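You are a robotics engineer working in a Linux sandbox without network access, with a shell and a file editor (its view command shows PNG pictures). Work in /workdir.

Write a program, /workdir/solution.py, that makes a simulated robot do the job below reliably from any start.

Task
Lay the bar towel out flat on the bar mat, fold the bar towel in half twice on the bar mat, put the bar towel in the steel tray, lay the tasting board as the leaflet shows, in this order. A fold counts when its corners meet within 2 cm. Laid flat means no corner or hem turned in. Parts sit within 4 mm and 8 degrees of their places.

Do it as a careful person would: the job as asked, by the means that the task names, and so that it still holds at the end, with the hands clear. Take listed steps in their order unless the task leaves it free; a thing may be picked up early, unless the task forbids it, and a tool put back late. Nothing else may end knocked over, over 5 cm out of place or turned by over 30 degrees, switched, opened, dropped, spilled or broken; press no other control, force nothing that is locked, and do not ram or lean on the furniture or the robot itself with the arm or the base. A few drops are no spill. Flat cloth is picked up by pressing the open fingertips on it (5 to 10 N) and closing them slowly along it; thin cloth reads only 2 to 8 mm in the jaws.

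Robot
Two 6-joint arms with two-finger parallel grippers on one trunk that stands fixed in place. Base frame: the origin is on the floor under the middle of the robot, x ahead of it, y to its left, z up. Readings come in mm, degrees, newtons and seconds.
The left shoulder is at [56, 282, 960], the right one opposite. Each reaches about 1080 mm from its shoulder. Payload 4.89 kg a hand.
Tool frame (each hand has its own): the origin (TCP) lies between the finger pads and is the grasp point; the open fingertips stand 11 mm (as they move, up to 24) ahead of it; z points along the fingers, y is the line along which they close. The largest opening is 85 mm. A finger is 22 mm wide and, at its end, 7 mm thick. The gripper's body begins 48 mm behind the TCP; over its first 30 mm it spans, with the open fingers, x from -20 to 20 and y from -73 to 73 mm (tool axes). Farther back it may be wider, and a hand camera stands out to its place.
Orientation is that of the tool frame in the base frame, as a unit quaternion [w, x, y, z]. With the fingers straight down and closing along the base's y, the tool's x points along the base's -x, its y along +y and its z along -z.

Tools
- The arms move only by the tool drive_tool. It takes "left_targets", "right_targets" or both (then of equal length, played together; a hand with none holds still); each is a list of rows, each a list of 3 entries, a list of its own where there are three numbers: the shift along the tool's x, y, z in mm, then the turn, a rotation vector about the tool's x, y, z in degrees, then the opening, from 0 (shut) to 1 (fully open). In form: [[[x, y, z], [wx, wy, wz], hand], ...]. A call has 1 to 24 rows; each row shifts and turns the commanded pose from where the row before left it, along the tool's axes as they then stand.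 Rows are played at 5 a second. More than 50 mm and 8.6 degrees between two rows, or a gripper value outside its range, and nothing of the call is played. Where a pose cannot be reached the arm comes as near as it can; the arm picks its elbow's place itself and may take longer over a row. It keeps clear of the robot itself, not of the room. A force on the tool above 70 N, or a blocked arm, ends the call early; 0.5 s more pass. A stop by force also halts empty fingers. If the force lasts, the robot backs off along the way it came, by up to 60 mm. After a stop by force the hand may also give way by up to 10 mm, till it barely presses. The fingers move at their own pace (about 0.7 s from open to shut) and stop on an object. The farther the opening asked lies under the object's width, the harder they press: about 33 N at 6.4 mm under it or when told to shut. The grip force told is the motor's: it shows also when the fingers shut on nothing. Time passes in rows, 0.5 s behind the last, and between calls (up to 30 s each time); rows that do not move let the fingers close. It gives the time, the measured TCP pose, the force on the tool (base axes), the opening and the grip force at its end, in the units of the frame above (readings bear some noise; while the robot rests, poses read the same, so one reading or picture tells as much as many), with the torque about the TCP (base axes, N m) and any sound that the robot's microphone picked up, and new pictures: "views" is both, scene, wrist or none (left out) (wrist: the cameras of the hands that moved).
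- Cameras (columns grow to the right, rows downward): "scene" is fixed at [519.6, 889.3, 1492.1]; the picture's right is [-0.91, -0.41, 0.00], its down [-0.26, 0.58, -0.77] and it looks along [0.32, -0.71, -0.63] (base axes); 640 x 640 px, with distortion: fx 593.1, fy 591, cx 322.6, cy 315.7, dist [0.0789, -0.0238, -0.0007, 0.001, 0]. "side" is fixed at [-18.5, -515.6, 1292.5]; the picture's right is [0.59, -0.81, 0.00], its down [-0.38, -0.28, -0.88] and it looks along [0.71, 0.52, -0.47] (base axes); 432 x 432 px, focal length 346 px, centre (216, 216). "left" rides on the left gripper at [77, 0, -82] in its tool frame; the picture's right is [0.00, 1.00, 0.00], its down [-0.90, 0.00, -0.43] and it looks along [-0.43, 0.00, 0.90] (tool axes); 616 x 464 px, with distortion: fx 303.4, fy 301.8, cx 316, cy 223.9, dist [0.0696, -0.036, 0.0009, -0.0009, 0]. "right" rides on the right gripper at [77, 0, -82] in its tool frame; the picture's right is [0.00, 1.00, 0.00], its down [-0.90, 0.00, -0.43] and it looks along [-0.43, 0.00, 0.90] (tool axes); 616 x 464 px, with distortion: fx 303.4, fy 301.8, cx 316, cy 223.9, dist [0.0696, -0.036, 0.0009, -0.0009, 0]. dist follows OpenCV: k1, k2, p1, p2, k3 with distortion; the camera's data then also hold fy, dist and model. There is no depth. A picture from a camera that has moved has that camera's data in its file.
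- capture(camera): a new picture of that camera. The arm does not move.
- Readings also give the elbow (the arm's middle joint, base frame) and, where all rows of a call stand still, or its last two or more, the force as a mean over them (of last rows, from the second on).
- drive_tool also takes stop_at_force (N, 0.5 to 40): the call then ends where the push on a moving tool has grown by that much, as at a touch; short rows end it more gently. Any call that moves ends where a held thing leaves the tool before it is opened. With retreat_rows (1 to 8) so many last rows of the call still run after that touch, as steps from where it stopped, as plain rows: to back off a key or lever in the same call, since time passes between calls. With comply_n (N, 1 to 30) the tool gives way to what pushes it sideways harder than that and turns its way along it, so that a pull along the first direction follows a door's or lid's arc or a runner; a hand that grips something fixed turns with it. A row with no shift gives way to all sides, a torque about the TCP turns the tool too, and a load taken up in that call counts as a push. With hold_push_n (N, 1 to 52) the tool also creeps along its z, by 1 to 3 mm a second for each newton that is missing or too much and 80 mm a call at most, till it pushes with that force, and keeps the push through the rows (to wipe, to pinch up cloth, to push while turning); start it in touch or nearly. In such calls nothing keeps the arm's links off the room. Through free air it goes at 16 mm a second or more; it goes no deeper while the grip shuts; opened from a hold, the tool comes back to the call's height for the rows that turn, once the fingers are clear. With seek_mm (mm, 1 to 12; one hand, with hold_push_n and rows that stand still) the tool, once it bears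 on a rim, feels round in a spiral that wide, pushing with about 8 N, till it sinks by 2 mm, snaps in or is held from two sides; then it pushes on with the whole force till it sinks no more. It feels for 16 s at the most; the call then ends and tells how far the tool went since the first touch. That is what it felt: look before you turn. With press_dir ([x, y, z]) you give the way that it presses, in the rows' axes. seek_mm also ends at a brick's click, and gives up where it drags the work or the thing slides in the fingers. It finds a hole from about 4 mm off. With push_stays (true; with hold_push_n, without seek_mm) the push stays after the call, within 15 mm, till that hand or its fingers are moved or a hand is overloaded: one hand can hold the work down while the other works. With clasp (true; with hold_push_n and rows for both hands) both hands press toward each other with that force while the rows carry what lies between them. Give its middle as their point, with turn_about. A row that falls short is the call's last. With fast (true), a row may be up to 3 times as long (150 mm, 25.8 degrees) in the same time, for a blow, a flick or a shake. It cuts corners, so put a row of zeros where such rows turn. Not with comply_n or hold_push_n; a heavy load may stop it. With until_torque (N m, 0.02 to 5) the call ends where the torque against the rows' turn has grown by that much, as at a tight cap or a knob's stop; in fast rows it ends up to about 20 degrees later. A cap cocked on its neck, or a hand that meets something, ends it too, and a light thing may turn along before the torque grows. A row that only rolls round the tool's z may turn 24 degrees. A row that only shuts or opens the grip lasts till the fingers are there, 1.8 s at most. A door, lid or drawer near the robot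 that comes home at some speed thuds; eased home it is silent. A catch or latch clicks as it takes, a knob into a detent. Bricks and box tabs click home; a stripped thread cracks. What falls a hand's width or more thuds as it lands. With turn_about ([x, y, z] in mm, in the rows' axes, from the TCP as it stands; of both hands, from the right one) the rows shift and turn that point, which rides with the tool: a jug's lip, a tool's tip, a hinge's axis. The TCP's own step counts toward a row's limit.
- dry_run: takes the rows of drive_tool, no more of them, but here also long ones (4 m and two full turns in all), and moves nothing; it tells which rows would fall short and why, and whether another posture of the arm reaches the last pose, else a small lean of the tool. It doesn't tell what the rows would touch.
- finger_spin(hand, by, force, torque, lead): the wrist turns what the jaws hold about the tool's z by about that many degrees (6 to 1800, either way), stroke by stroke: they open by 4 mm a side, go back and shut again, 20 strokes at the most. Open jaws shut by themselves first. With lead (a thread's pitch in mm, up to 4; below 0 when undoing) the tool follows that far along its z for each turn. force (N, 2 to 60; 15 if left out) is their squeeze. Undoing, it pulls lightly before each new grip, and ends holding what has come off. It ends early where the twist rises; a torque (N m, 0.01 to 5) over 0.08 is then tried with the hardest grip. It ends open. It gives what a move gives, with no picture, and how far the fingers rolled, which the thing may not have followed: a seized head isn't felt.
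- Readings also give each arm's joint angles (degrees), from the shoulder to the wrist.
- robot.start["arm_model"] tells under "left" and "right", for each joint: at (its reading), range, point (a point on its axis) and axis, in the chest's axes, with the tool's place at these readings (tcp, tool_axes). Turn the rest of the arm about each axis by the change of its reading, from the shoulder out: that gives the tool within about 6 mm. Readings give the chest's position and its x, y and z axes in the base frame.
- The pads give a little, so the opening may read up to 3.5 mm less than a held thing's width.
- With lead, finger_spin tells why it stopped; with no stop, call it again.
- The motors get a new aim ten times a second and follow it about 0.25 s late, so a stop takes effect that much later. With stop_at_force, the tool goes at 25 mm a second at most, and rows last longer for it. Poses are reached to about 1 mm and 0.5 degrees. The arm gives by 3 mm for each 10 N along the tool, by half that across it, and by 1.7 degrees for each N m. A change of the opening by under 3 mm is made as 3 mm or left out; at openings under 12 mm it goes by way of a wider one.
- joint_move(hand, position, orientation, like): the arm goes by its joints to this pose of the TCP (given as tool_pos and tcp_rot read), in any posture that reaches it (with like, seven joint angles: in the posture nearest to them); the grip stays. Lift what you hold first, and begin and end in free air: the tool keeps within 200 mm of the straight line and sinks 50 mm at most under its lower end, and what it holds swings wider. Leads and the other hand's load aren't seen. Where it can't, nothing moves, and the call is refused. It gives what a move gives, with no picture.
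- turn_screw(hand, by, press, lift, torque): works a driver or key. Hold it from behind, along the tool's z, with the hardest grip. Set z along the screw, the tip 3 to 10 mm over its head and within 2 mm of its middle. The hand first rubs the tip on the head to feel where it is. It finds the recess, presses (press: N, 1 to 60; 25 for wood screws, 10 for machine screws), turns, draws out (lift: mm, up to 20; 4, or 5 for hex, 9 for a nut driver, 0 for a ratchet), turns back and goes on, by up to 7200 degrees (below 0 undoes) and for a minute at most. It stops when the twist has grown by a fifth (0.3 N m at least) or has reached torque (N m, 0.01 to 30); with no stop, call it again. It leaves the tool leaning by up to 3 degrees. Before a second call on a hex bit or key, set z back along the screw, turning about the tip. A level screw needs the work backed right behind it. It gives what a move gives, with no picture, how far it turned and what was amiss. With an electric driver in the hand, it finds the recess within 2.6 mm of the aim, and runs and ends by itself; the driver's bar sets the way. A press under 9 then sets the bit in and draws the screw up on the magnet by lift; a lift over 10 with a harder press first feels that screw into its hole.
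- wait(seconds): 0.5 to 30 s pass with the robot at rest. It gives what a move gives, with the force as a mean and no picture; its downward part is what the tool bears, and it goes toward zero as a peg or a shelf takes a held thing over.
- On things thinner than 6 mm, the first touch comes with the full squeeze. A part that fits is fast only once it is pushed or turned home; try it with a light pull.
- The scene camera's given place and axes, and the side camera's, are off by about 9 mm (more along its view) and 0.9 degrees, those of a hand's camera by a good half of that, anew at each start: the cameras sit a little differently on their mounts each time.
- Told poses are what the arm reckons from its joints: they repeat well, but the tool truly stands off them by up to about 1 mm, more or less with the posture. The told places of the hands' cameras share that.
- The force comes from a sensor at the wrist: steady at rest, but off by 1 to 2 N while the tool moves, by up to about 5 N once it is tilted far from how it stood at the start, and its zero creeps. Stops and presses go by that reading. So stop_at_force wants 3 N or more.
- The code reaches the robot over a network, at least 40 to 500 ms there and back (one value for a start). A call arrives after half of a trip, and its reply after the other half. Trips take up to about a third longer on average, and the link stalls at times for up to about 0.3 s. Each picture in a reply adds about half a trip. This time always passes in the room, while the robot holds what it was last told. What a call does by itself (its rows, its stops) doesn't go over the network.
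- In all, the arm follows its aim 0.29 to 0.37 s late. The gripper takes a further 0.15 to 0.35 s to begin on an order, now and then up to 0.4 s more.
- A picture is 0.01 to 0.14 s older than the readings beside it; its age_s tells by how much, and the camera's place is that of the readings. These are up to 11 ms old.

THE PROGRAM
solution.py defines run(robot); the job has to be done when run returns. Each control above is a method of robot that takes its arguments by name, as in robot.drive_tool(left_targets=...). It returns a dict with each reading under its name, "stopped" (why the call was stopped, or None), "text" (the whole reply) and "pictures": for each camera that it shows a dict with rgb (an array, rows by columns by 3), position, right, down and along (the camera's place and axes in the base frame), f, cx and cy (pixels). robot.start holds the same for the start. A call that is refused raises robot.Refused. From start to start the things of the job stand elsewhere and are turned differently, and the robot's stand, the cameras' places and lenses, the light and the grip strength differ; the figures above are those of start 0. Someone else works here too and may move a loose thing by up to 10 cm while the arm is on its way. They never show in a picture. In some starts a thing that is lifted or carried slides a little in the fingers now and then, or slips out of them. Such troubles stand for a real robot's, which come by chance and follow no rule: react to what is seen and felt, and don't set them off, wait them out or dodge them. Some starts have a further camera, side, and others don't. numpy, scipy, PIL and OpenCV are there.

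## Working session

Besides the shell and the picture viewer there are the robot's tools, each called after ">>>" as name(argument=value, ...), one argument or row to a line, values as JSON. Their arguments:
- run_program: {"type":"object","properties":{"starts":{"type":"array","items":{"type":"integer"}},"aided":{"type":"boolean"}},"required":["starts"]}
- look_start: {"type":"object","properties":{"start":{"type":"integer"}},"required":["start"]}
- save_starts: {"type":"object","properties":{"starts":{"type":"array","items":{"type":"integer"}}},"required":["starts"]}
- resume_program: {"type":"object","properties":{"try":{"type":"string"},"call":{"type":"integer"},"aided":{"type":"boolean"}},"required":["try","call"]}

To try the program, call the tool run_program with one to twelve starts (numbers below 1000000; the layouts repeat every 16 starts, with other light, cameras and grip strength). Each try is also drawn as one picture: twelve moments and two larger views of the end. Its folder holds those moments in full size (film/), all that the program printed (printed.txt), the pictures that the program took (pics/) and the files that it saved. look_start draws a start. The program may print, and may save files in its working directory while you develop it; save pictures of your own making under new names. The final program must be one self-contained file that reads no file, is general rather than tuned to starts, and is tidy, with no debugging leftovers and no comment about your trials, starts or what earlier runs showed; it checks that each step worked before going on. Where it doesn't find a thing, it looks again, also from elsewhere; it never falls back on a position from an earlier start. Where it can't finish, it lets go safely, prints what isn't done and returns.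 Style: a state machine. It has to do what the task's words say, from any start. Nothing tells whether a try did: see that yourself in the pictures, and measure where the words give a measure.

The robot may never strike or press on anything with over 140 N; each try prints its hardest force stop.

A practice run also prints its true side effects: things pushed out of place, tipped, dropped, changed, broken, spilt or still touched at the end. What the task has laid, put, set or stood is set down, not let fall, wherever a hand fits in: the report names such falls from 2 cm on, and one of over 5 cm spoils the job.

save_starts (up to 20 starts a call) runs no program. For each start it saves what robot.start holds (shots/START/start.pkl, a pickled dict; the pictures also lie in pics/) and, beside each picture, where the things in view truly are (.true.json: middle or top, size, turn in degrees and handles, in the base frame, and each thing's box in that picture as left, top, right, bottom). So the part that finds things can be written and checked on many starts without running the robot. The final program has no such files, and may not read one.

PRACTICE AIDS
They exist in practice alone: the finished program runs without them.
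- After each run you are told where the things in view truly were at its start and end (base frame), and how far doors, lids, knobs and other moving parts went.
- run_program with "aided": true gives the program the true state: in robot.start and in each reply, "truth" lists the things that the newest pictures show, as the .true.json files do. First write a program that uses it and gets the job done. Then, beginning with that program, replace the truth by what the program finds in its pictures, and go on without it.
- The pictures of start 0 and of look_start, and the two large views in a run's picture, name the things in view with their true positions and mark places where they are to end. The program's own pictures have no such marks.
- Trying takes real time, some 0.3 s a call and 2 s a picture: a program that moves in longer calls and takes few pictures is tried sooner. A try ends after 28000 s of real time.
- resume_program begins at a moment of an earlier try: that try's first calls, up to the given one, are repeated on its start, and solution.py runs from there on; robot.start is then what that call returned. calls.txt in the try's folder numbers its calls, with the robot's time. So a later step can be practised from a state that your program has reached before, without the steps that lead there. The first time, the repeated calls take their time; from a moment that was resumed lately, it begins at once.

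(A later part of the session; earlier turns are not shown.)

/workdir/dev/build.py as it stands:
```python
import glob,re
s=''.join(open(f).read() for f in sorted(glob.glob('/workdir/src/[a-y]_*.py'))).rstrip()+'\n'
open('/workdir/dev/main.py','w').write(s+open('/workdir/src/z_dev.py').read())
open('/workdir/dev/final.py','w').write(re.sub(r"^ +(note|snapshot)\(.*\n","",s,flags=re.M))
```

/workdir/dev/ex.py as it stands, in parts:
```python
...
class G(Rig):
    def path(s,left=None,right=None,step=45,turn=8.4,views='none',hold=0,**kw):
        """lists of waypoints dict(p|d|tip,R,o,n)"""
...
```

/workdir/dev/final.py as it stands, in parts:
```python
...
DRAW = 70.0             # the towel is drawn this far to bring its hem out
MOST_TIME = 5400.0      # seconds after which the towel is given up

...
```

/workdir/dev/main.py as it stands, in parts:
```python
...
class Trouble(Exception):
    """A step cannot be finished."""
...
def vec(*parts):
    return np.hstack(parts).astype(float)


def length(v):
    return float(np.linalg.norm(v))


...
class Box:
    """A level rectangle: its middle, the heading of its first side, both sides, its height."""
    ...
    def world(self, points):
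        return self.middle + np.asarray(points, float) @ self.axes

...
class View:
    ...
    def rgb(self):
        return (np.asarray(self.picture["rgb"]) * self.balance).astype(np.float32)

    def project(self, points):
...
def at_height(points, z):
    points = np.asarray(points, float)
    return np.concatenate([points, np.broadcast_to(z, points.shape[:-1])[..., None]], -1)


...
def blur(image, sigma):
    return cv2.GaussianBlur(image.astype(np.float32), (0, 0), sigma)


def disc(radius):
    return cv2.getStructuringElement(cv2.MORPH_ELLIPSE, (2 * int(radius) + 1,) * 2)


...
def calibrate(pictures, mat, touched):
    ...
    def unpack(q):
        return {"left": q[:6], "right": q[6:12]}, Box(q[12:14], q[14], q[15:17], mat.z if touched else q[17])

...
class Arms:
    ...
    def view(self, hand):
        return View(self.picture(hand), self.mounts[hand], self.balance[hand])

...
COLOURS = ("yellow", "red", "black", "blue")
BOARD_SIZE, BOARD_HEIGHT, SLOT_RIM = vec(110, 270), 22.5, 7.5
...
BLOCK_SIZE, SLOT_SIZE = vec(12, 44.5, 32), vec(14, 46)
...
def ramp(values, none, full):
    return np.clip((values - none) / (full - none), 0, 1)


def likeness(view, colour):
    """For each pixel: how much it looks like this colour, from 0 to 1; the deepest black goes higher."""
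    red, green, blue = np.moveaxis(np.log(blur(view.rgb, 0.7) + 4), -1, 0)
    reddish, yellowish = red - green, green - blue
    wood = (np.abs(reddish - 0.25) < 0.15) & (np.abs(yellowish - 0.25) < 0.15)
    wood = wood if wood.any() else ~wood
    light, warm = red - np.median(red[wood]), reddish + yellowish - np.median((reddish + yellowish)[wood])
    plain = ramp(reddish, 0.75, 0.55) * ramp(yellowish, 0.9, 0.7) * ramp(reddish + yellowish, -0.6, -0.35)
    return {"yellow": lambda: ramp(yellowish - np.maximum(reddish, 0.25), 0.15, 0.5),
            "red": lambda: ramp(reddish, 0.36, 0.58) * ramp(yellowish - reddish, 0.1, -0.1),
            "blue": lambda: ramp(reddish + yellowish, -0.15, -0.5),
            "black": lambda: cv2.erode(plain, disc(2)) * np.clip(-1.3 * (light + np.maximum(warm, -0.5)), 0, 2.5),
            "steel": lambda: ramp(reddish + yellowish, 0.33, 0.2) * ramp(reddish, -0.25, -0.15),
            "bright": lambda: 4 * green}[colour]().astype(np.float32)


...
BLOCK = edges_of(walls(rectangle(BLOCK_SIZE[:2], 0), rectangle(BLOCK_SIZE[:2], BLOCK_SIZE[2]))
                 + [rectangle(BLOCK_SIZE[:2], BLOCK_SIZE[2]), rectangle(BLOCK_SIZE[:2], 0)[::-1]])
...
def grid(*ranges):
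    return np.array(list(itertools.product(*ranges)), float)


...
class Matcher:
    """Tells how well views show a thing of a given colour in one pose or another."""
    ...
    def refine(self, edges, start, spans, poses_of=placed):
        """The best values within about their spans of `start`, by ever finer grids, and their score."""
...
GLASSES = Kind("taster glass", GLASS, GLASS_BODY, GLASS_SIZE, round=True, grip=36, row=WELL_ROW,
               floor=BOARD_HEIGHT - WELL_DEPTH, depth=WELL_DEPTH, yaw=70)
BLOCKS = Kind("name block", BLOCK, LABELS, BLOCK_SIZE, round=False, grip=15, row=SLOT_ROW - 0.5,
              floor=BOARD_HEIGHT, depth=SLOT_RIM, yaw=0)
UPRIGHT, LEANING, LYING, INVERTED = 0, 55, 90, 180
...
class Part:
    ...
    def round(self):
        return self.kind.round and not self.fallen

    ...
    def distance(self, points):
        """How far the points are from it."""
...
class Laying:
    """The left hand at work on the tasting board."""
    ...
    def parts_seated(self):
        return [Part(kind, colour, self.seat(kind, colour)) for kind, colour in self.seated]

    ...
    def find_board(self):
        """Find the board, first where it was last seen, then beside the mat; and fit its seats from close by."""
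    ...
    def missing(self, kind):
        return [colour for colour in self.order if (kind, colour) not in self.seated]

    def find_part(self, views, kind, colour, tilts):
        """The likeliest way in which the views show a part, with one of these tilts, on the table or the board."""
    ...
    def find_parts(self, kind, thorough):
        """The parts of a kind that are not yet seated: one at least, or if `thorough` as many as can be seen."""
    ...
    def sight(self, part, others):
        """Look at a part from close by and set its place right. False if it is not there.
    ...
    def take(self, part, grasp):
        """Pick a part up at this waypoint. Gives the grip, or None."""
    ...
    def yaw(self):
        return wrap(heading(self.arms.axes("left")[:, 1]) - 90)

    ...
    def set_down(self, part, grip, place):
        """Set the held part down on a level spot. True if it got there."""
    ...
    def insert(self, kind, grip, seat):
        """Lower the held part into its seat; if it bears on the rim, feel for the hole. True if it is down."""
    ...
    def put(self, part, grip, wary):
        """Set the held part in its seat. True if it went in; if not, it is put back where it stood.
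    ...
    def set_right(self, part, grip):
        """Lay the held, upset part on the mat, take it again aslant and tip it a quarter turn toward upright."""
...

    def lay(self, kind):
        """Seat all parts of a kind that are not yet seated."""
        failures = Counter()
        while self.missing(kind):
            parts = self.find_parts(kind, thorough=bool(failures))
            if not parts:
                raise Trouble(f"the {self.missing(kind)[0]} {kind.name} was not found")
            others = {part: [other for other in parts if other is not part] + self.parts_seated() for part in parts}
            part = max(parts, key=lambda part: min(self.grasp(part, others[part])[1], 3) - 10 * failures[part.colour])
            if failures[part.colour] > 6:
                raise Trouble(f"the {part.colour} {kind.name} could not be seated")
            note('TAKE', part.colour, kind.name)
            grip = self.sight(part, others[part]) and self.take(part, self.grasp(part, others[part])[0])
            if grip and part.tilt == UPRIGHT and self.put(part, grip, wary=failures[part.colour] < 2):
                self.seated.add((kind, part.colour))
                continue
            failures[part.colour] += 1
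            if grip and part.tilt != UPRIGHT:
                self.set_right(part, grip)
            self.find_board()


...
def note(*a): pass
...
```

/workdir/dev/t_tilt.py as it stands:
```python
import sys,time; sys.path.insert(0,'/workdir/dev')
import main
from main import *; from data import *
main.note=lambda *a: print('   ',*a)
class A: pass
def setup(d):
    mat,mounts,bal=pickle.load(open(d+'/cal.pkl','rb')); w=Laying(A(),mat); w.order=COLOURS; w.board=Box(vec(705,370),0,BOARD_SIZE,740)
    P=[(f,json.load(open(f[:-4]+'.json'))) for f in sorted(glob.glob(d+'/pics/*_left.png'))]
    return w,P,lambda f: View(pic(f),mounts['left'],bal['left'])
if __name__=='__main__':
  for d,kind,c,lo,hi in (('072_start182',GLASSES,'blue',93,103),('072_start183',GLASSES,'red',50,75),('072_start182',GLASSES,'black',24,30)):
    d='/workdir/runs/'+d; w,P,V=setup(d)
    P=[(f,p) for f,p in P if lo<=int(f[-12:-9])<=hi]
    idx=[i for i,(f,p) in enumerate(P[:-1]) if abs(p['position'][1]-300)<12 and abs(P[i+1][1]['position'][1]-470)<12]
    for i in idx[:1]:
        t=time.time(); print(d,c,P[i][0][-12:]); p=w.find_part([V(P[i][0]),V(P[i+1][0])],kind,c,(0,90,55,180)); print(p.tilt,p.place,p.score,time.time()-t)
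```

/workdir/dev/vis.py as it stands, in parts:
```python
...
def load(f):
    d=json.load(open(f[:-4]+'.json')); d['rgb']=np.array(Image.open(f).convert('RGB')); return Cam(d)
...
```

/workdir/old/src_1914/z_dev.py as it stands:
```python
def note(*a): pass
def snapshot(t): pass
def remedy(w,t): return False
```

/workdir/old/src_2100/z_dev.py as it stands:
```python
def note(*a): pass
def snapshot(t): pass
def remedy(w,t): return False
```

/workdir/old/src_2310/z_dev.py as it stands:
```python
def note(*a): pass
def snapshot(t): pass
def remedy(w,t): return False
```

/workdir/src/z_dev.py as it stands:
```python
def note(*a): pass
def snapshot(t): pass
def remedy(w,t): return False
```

View /workdir/view/m.png

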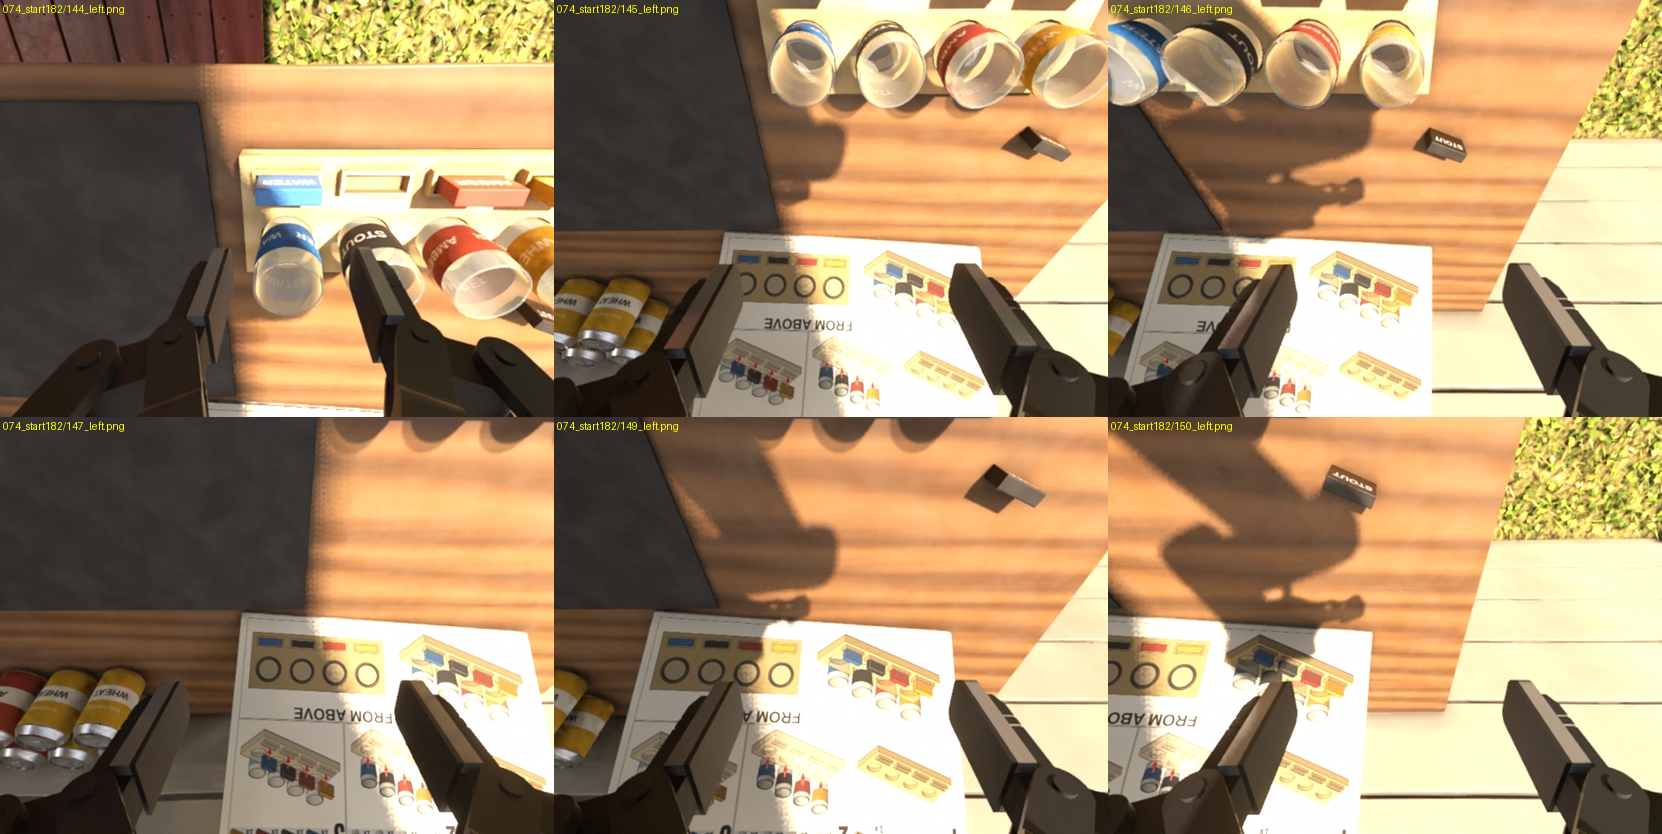

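```bash
cd /workdir && cat > dev/t_black.py <<'E'
import sys; sys.path.insert(0,'/workdir/dev')
from t_tilt import *
d='/workdir/runs/074_start182'; w,P,V=setup(d)
print(pickle.load(open(d+'/cal.pkl','rb'))[2])
ims=[]
for n in (145,146,149,150):
    v=V(f'{d}/pics/{n}_left.png'); u=v.project(vec(822,529,756)).astype(int)
    L=likeness(v,'black'); s=np.s_[max(u[1]-50,0):max(u[1]-50,0)+100,u[0]-60:u[0]+60]
    a=np.clip(v.rgb[s],0,255).astype('uint8'); b=np.repeat((L[s]*100).astype('uint8')[...,None],3,2)
    ims.append(cv2.resize(np.vstack([a,b]),None,fx=3,fy=3,interpolation=0))
    red,green,blue=np.moveaxis(np.log(blur(v.rgb,0.7)+4),-1,0); wood=(np.abs(red-green-0.25)<0.15)&(np.abs(green-blue-0.25)<0.15)
    print(n,np.exp(np.median(red[wood])),np.median((red-blue)[wood]),wood.mean(),[v.rgb[u[1]+k,u[0]].round().tolist() for k in (-20,-8,-4,0,4,8,20)])
    m=Matcher([v],'black'); print(m.refine(BLOCK,(822,529,740,-23),(4,4,0,5)))
Image.fromarray(np.hstack(ims)).save('/workdir/view/m.png')
E
python3 dev/t_black.py
```

```text
{'left': array([1., 1., 1.], dtype=float32), 'right': array([0.9, 1. , 1.1], dtype=float32)}
145 107.64094 0.50086546 0.28387749104343935 [[234.0, 172.0, 112.0], [179.0, 131.0, 86.0], [188.0, 157.0, 122.0], [132.0, 118.0, 101.0], [133.0, 121.0, 105.0], [134.0, 122.0, 105.0], [242.0, 193.0, 120.0]]
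(array([822.5, 529.9, 740. , -21.9]), 0.2822969173120449)
146 119.19767 0.54068375 0.3628421686072548 [[225.0, 164.0, 106.0], [105.0, 74.0, 47.0], [217.0, 202.0, 181.0], [106.0, 79.0, 55.0], [132.0, 120.0, 103.0], [126.0, 114.0, 99.0], [243.0, 182.0, 116.0]]
(array([822.5, 529.4, 740. , -21. ]), 0.35633684452094727)
149 108.93809 0.56992674 0.37658839005821765 [[217.0, 162.0, 113.0], [156.0, 137.0, 117.0], [133.0, 122.0, 107.0], [130.0, 119.0, 104.0], [130.0, 121.0, 106.0], [131.0, 122.0, 107.0], [214.0, 156.0, 104.0]]
(array([823.8, 529.2, 740. , -23.8]), 0.39423524200879523)
150 119.25781 0.55851626 0.31276939655172414 [[209.0, 154.0, 103.0], [145.0, 118.0, 94.0], [129.0, 101.0, 75.0], [121.0, 110.0, 97.0], [75.0, 70.0, 63.0], [66.0, 61.0, 55.0], [95.0, 76.0, 57.0]]
(array([822.9, 530.2, 740. , -22.8]), 0.44777856328628773)
```

View /workdir/view/m.png

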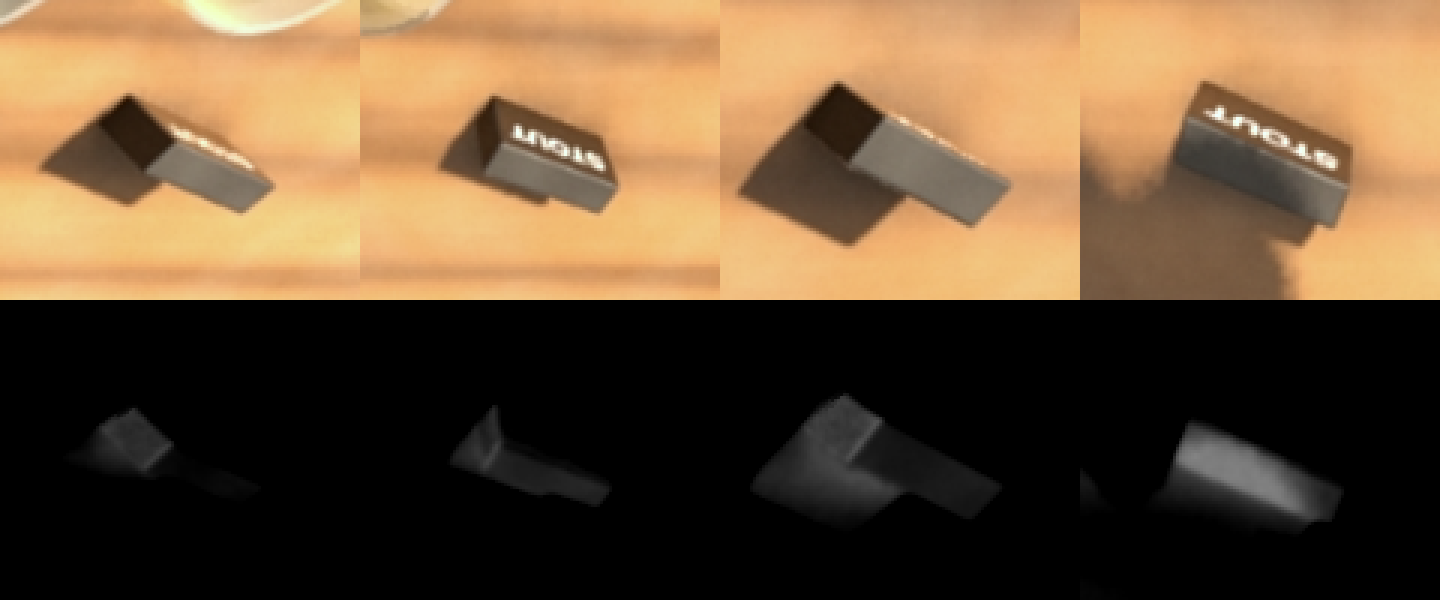

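```bash
cd /workdir && cat > dev/t_black.py <<'E'
import sys; sys.path.insert(0,'/workdir/dev')
from t_tilt import *
import re,ast,multiprocessing as mp
main.note=lambda *a:0
old=main.likeness
def new(view,colour,sig=25):
    if colour!='black': return old(view,colour)
    red, green, blue = np.moveaxis(np.log(blur(view.rgb, 0.7) + 4), -1, 0)
    reddish, yellowish = red - green, green - blue
    wood = (np.abs(reddish - 0.25) < 0.15) & (np.abs(yellowish - 0.3) < 0.2)
    wood = wood if wood.any() else ~wood
    around=cv2.GaussianBlur((red*wood).astype('float32'),(0,0),sig)/(blur(wood,sig)+0.01)
    light, warm = red - np.maximum(np.median(red[wood]),around), reddish + yellowish - np.median((reddish + yellowish)[wood])
    plain = ramp(reddish, 0.75, 0.55) * ramp(yellowish, 0.9, 0.7) * ramp(reddish + yellowish, -0.6, -0.35)
    return (cv2.erode(plain, disc(2)) * np.clip(-1.3 * (light + np.maximum(warm, -0.5)), 0, 2.5)).astype('float32')
def job(d):
    cv2.setNumThreads(1)
    w,P,V=setup(d); T={}
    for l in open(d+'/log.txt'):
        m=re.match(r'\s+true (black \w+ \w+) (\(.*\))',l)
        if m and m[1] not in T: T[m[1]]=ast.literal_eval(m[2])[0]
    if d.endswith('182'): T['black name block']=[822,529,756]
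    idx=[i for i,(f,p) in enumerate(P[:-1]) if abs(p['position'][1]-300)<12 and abs(P[i+1][1]['position'][1]-470)<12]
    out=d[-12:]
    if not idx: return out
    for kind,i in ((GLASSES,idx[0]),(BLOCKS,idx[min(4,len(idx)-1)])):
        t=T.get('black '+kind.name)
        if not t: continue
        for f in (old,new):
            main.likeness=f
            p=w.find_part([V(P[i][0]),V(P[i+1][0])],kind,'black',(0,90))
            out+=f"  {kind.name[0]} {p.score*100:.0f} {'--' if p.place is None else round(length(p.place[:2]-t[:2]))} t{p.tilt}"
        out+=' |'
    return out
if __name__=='__main__':
    D=[d for r in ('074','072','071','070','069','068') for d in sorted(glob.glob(f'/workdir/runs/{r}_*')) if os.path.exists(d+'/cal.pkl')]
    seen={}
    for d in D: seen.setdefault(d.split('start')[-1],d)
    with mp.Pool(8) as p:
        for o in p.imap(job,list(seen.values())): print(o,flush=True)
E
nproc; time OMP_NUM_THREADS=1 python3 dev/t_black.py
```

```text
2Traceback (most recent call last):
  File "/workdir/dev/t_black.py", line 36, in <module>
    D=[d for r in ('074','072','071','070','069','068') for d in sorted(glob.glob(f'/workdir/runs/{r}_*')) if os.path.exists(d+'/cal.pkl')]
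                                                                                                              ^^
NameError: name 'os' is not defined. Did you forget to import 'os'?

real	0m0.512s
user	0m0.447s
sys	0m0.052s
```

```bash
cd /workdir && sed -i 's/import re,ast,multiprocessing as mp/import os,re,ast,multiprocessing as mp/; s/mp.Pool(8)/mp.Pool(2)/' dev/t_black.py && time OMP_NUM_THREADS=1 timeout 200 python3 dev/t_black.py
```

```text
074_start173  t 81 1 t0  t 81 1 t0 |  n 43 193 t90  n 73 2 t0 |
074_start179  t 88 1 t0  t 88 1 t0 |  n 93 1 t0  n 93 1 t0 |
074_start180  t 89 1 t0  t 89 1 t0 |
074_start181  t 86 2 t0  t 85 2 t0 |  n 72 2 t0  n 83 2 t0 |
074_start182  t 76 1 t0  t 81 1 t0 |  n 43 377 t90  n 65 1 t0 |
074_start183  t 82 2 t0  t 82 2 t0 |  n 85 1 t0  n 85 1 t0 |
074_start185  t 81 2 t0  t 81 2 t0 |  n 75 1 t0  n 75 1 t0 |
074_start186  t 87 0 t0  t 87 0 t0 |  n 87 2 t0  n 87 2 t0 |
074_start187  t 83 1 t0  t 83 1 t0 |  n 93 2 t0  n 93 2 t0 |
074_start189  t 88 1 t0  t 88 1 t0 |  n 96 2 t0  n 96 2 t0 |
074_start190  t 91 2 t0  t 91 2 t0 |  n 92 1 t0  n 92 1 t0 |
074_start191  t 89 52 t0  t 89 52 t0 |  n 79 1 t0  n 79 1 t0 |
072_start172  t 83 1 t0  t 83 1 t0 |  n 85 1 t0  n 86 1 t0 |
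real	0m19.479s
user	0m34.692s
sys	0m0.643s
```

```bash
cd /workdir && python3 - <<'E'
import re
p='src/i_things.py'; s=open(p).read()
s=s.replace("""    wood = (np.abs(reddish - 0.25) < 0.15) & (np.abs(yellowish - 0.25) < 0.15)
    wood = wood if wood.any() else ~wood
    light, warm = red - np.median(red[wood]), reddish + yellowish - np.median((reddish + yellowish)[wood])
    plain = ramp(reddish, 0.75, 0.55) * ramp(yellowish, 0.9, 0.7) * ramp(reddish + yellowish, -0.6, -0.35)
    return {""","""    return {""")
s=s.replace("""            "black": lambda: cv2.erode(plain, disc(2)) * np.clip(-1.3 * (light + np.maximum(warm, -0.5)), 0, 2.5),
""","""            "black": lambda: blackness(red, reddish, yellowish),
""")
s=s.replace('''def likeness(view, colour):
''','''def blackness(red, reddish, yellowish):
    """How much darker and greyer each pixel is than the wood: the wood around it, where that lies in the sun."""
    wood = (np.abs(reddish - 0.25) < 0.15) & (np.abs(yellowish - 0.3) < 0.2)
    wood = wood if wood.any() else ~wood
    light = red - np.maximum(np.median(red[wood]), blur(red * wood, 25) / (blur(wood, 25) + 0.01))
    warm = reddish + yellowish - np.median((reddish + yellowish)[wood])
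    plain = ramp(reddish, 0.75, 0.55) * ramp(yellowish, 0.9, 0.7) * ramp(reddish + yellowish, -0.6, -0.35)
    return cv2.erode(plain, disc(2)) * np.clip(-1.3 * (light + np.maximum(warm, -0.5)), 0, 2.5)


def likeness(view, colour):
''')
open(p,'w').write(s)
p='src/j_board.py'; s=open(p).read()
a=s.index("    def lay(self, kind):")
s=s[:a]+'''    def make_room(self, block, others):
        """Take a block whose ends are hemmed in by its faces, and set it down on the most open spot."""
        crossed = Part(replace(BLOCKS, size=BLOCK_SIZE[[1, 0, 2]]), block.colour, block.place + (0, 0, 0, 90))
        grasp, _ = self.grasp(crossed, others)
        grip = grasp and self.take(crossed, grasp)
        if grip:
            spots = at_height(self.board.world(grid((110, 140, 170), range(-90, 91, 15))), self.table)
            spot = spots[np.min([other.distance(spots) for other in others], 0).argmax()]
            self.set_down(crossed, grip, vec(spot, math.copysign(90, self.yaw())))
            self.set_aside.pop(block.colour, None)

    def try_to_seat(self, part, others, failures):
        """Seat a part, or else bring it a step nearer to that. True if it is seated."""
        if not self.sight(part, others):
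            return False
        grasp, room = self.grasp(part, others)
        note('room', round(room, 1))
        if part.kind is BLOCKS and part.tilt == UPRIGHT and room < (-1, 4, -math.inf)[failures % 3]:
            self.make_room(part, others)
            return False
        grip = grasp and self.take(part, grasp)
        if grip and part.tilt != UPRIGHT:
            self.set_right(part, grip)
            return False
        return bool(grip) and self.put(part, grip, wary=failures < 2)

    def lay(self, kind):
        """Seat all parts of a kind that are not yet seated."""
        failures = Counter()
        while self.missing(kind):
            parts = self.find_parts(kind, thorough=bool(failures))
            if not parts:
                raise Trouble(f"the {self.missing(kind)[0]} {kind.name} was not found")
            others = {part: [other for other in parts if other is not part] + self.parts_seated() for part in parts}
            part = max(parts, key=lambda part: min(self.grasp(part, others[part])[1], 3) - 10 * failures[part.colour])
            if failures[part.colour] > 6:
                raise Trouble(f"the {part.colour} {kind.name} could not be seated")
            note('TAKE', part.colour, kind.name)
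            if self.try_to_seat(part, others[part], failures[part.colour]):
                self.seated.add((kind, part.colour))
            else:
                failures[part.colour] += 1
                self.find_board()
'''
open(p,'w').write(s)
E
python3 dev/build.py; cat > dev/t_room.py <<'E'
import sys,os; sys.path.insert(0,'/workdir/dev')
from main import *; from data import *
class R: start=pickle.load(open('/workdir/shots/0/start.pkl','rb'))
arms=Arms(R); mat=Box(vec(800,-10),0,vec(370,430),744); w=Laying(arms,mat); w.order=COLOURS; w.board=Box(vec(705,370),0,BOARD_SIZE,740)
for s in sorted(os.listdir('/workdir/shots'),key=int):
    T={}
    for f in glob.glob(f'/workdir/shots/{s}/**/*.true.json',recursive=True):
        j=json.load(open(f)); j=j if isinstance(j,list) else j.get('things',j)
        for o in j: T[o['name']]=o
    out=''
    for kind in (GLASSES,BLOCKS):
        P=[Part(kind,c,vec(T[f'{c} {kind.name}']['centre'][:2],740,T[f'{c} {kind.name}']['yaw']+90)) for c in COLOURS if f'{c} {kind.name}' in T]
        if kind is BLOCKS: w.seated={(GLASSES,c) for c in COLOURS}; X=w.parts_seated()
        else: X=[Part(BLOCKS,c,vec(T[f'{c} name block']['centre'][:2],740,T[f'{c} name block']['yaw']+90)) for c in COLOURS if f'{c} name block' in T]
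        out+=' | '+' '.join('%.0f'%w.grasp(p,[o for o in P if o is not p]+X)[1] for p in P)
        if kind is GLASSES: out+=' / '+' '.join('%.0f'%w.grasp(p,[o for o in P if o is not p])[1] for p in P)
    print(s,out)
E
python3 dev/t_room.py
```

```text
0  | 10 10 10 10 / 10 10 10 10 | 10 10 10 10
1  | 10 10 10 10 / 10 10 10 10 | 6 1 10 1
2  | 10 10 10 10 / 10 10 10 10 | 10 10 10 10
3  | 10 10 10 10 / 10 10 10 10 | 10 10 10 10
4  | 10 10 10 10 / 10 10 10 10 | 10 10 10 10
5  | 10 10 10 10 / 10 10 10 10 | 10 10 10 10
6  | 10 10 10 10 / 10 10 10 10 | 10 10 10 10
7  | 10 10 10 10 / 10 10 10 10 | -5 10 -5 8
8  | 10 10 10 10 / 10 10 10 10 | 10 10 10 10
9  | 10 10 10 10 / 10 10 10 10 | 0 1 6 -2
10  | 10 10 10 10 / 10 10 10 10 | 4 10 10 7
11  | 10 10 10 10 / 10 10 10 10 | 10 10 10 10
12  | 10 10 10 10 / 10 10 10 10 | 3 2 10 -0
13  | 10 10 10 10 / 10 10 10 10 | 8 10 10 8
14  | 10 10 10 10 / 10 10 10 10 | 10 10 10 10
15  | 10 10 10 10 / 10 10 10 10 | 10 10 10 10
```

```bash
cd /workdir && cat dev/sum.py | head -50; for d in runs/066_*; do echo $d $(grep -E "^(STATE|END|TROUBLE)" $d/log.txt | awk '{printf "%s:%s ", $2,$3}' | cut -c1-330); done; cat dev/build.py
```

```text
import sys,glob,re
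run=sys.argv[1]
for d in sorted(glob.glob(f'/workdir/runs/{run}_*'),key=lambda d:int(d.split('start')[-1].split('_')[0])):
    out=[]
    for l in open(d+'/log.txt'):
        l=l.strip()
        if l.startswith('=='):
            m=re.search(r'== (\d+) (\w*) t.*open ([\d.]+) top (\d+)',l)
            if m: out.append(f"{m[1]}:{m[2][:2]}" if m[2] else f"{m[1]}={float(m[3])*100:.0f}")
        elif ' pair ' in l: out.append('>' if ' 1 o' in l else '<')
        elif 'MISS' in l: out.append('MISS')
        elif 'LOST' in l: out.append('LOST')
        elif l.startswith('REMEDY'): out.append('['+' '.join(l.split()[1:3])+']')
        elif l.startswith('SPREAD'): out.append('('+'/'.join(l.split()[1:])+')')
        elif l.startswith('{'): out.append(l.replace("'",'').replace(' ',''))
        elif l.startswith(('TROUBLE','END','Traceback')): out.append(l.split(' Box')[0])
        elif l.startswith('STATE') and l.split()[1] in ('LEAFLET','FIRST_FOLD'): out.append('FLAT' if 'FIRST' in l else 'STOWED')
        elif l.startswith('!!'): out.append('!')
    print(d.split('start')[-1],' '.join(out))
runs/066_start168 FLATTEN:t29 FIRST_FOLD:t431 SECOND_FOLD:t458 STOW:t488 LEAFLET:t561 GLASSES:t569 GLASSES:t727 BLOCKS:t774 934.3:2010
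runs/066_start169 FLATTEN:t31 time: 779.3:2012
runs/066_start170 FLATTEN:t31 FIRST_FOLD:t352 SECOND_FOLD:t380 FLATTEN:t420 FIRST_FOLD:t610 SECOND_FOLD:t639 STOW:t680 LEAFLET:t771 GLASSES:t781 BLOCKS:t907 1040.5:2378
runs/066_start171 FLATTEN:t28 FIRST_FOLD:t282 FLATTEN:t309 FIRST_FOLD:t477 SECOND_FOLD:t502 FLATTEN:t536 time: 687.1:2028
runs/066_start172 FLATTEN:t34 FIRST_FOLD:t210 SECOND_FOLD:t246 FLATTEN:t286 FIRST_FOLD:t442 SECOND_FOLD:t474 STOW:t511 LEAFLET:t640 GLASSES:t652 BLOCKS:t1014 the:black 1476.0:2794
runs/066_start173 FLATTEN:t31 FIRST_FOLD:t250 SECOND_FOLD:t278 STOW:t313 LEAFLET:t390 GLASSES:t400 BLOCKS:t541 BLOCKS:t697 the:yellow 829.9:1739
runs/066_start174 FLATTEN:t28 time: 753.1:2018
runs/066_start175 FLATTEN:t30 FIRST_FOLD:t246 SECOND_FOLD:t281 STOW:t321 LEAFLET:t430 GLASSES:t441 BLOCKS:t582 721.9:1648
runs/066_start176 FLATTEN:t32 FIRST_FOLD:t324 SECOND_FOLD:t360 STOW:t393 FLATTEN:t475 time: 753.9:2061
runs/066_start177 FLATTEN:t32 FIRST_FOLD:t338 FLATTEN:t367 FIRST_FOLD:t433 SECOND_FOLD:t462 STOW:t496 FLATTEN:t576 time: 765.7:2092
runs/066_start178 FLATTEN:t29 FIRST_FOLD:t412 SECOND_FOLD:t446 STOW:t478 LEAFLET:t560 GLASSES:t569 BLOCKS:t795 918.7:2079
runs/066_start179 FLATTEN:t32 FIRST_FOLD:t271 SECOND_FOLD:t300 STOW:t334 LEAFLET:t436 GLASSES:t446 BLOCKS:t612 747.9:1666
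import glob,re
s=''.join(open(f).read() for f in sorted(glob.glob('/workdir/src/[a-y]_*.py'))).rstrip()+'\n'
open('/workdir/dev/main.py','w').write(s+open('/workdir/src/z_dev.py').read())
open('/workdir/dev/final.py','w').write(re.sub(r"^ +(note|snapshot)\(.*\n","",s,flags=re.M))
```

```bash
cd /workdir && sed -i 's/^MOST_TIME = 5400.0 /MOST_TIME = 3000.0 /' src/g_flatten.py && python3 dev/build.py && python3 -m py_compile dev/final.py && awk 'length>120' dev/final.py | wc -l && grep -n "note(\|snapshot\|PAR\b\|remedy\|truth" dev/final.py; cp dev/final.py solution.py; cp -r src old/src_2358; python3 - <<'E'
import ast,sys
src=open('/workdir/solution.py').read(); t=ast.parse(src)
import re
names=set(re.findall(r'[A-Za-z_]\w*',src))
from collections import Counter
c=Counter(re.findall(r'[A-Za-z_]\w*',src))
for n in ast.walk(t):
    if isinstance(n,(ast.FunctionDef,ast.ClassDef)) and c[n.name]<2: print('unused',n.name)
    if isinstance(n,ast.FunctionDef):
        st={x.id for x in ast.walk(n) if isinstance(x,ast.Name) and isinstance(x.ctx,ast.Store)}
        ld={x.id for x in ast.walk(n) if isinstance(x,ast.Name) and isinstance(x.ctx,ast.Load)}
        if st-ld-{'_'}: print(n.name,st-ld-{'_'})
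for n in t.body:
    if isinstance(n,ast.Assign):
        for x in ast.walk(n.targets[0]):
            if isinstance(x,ast.Name) and c[x.id]<2: print('unused',x.id)
E
```

```text
0
unused first_fold
unused second_fold
```

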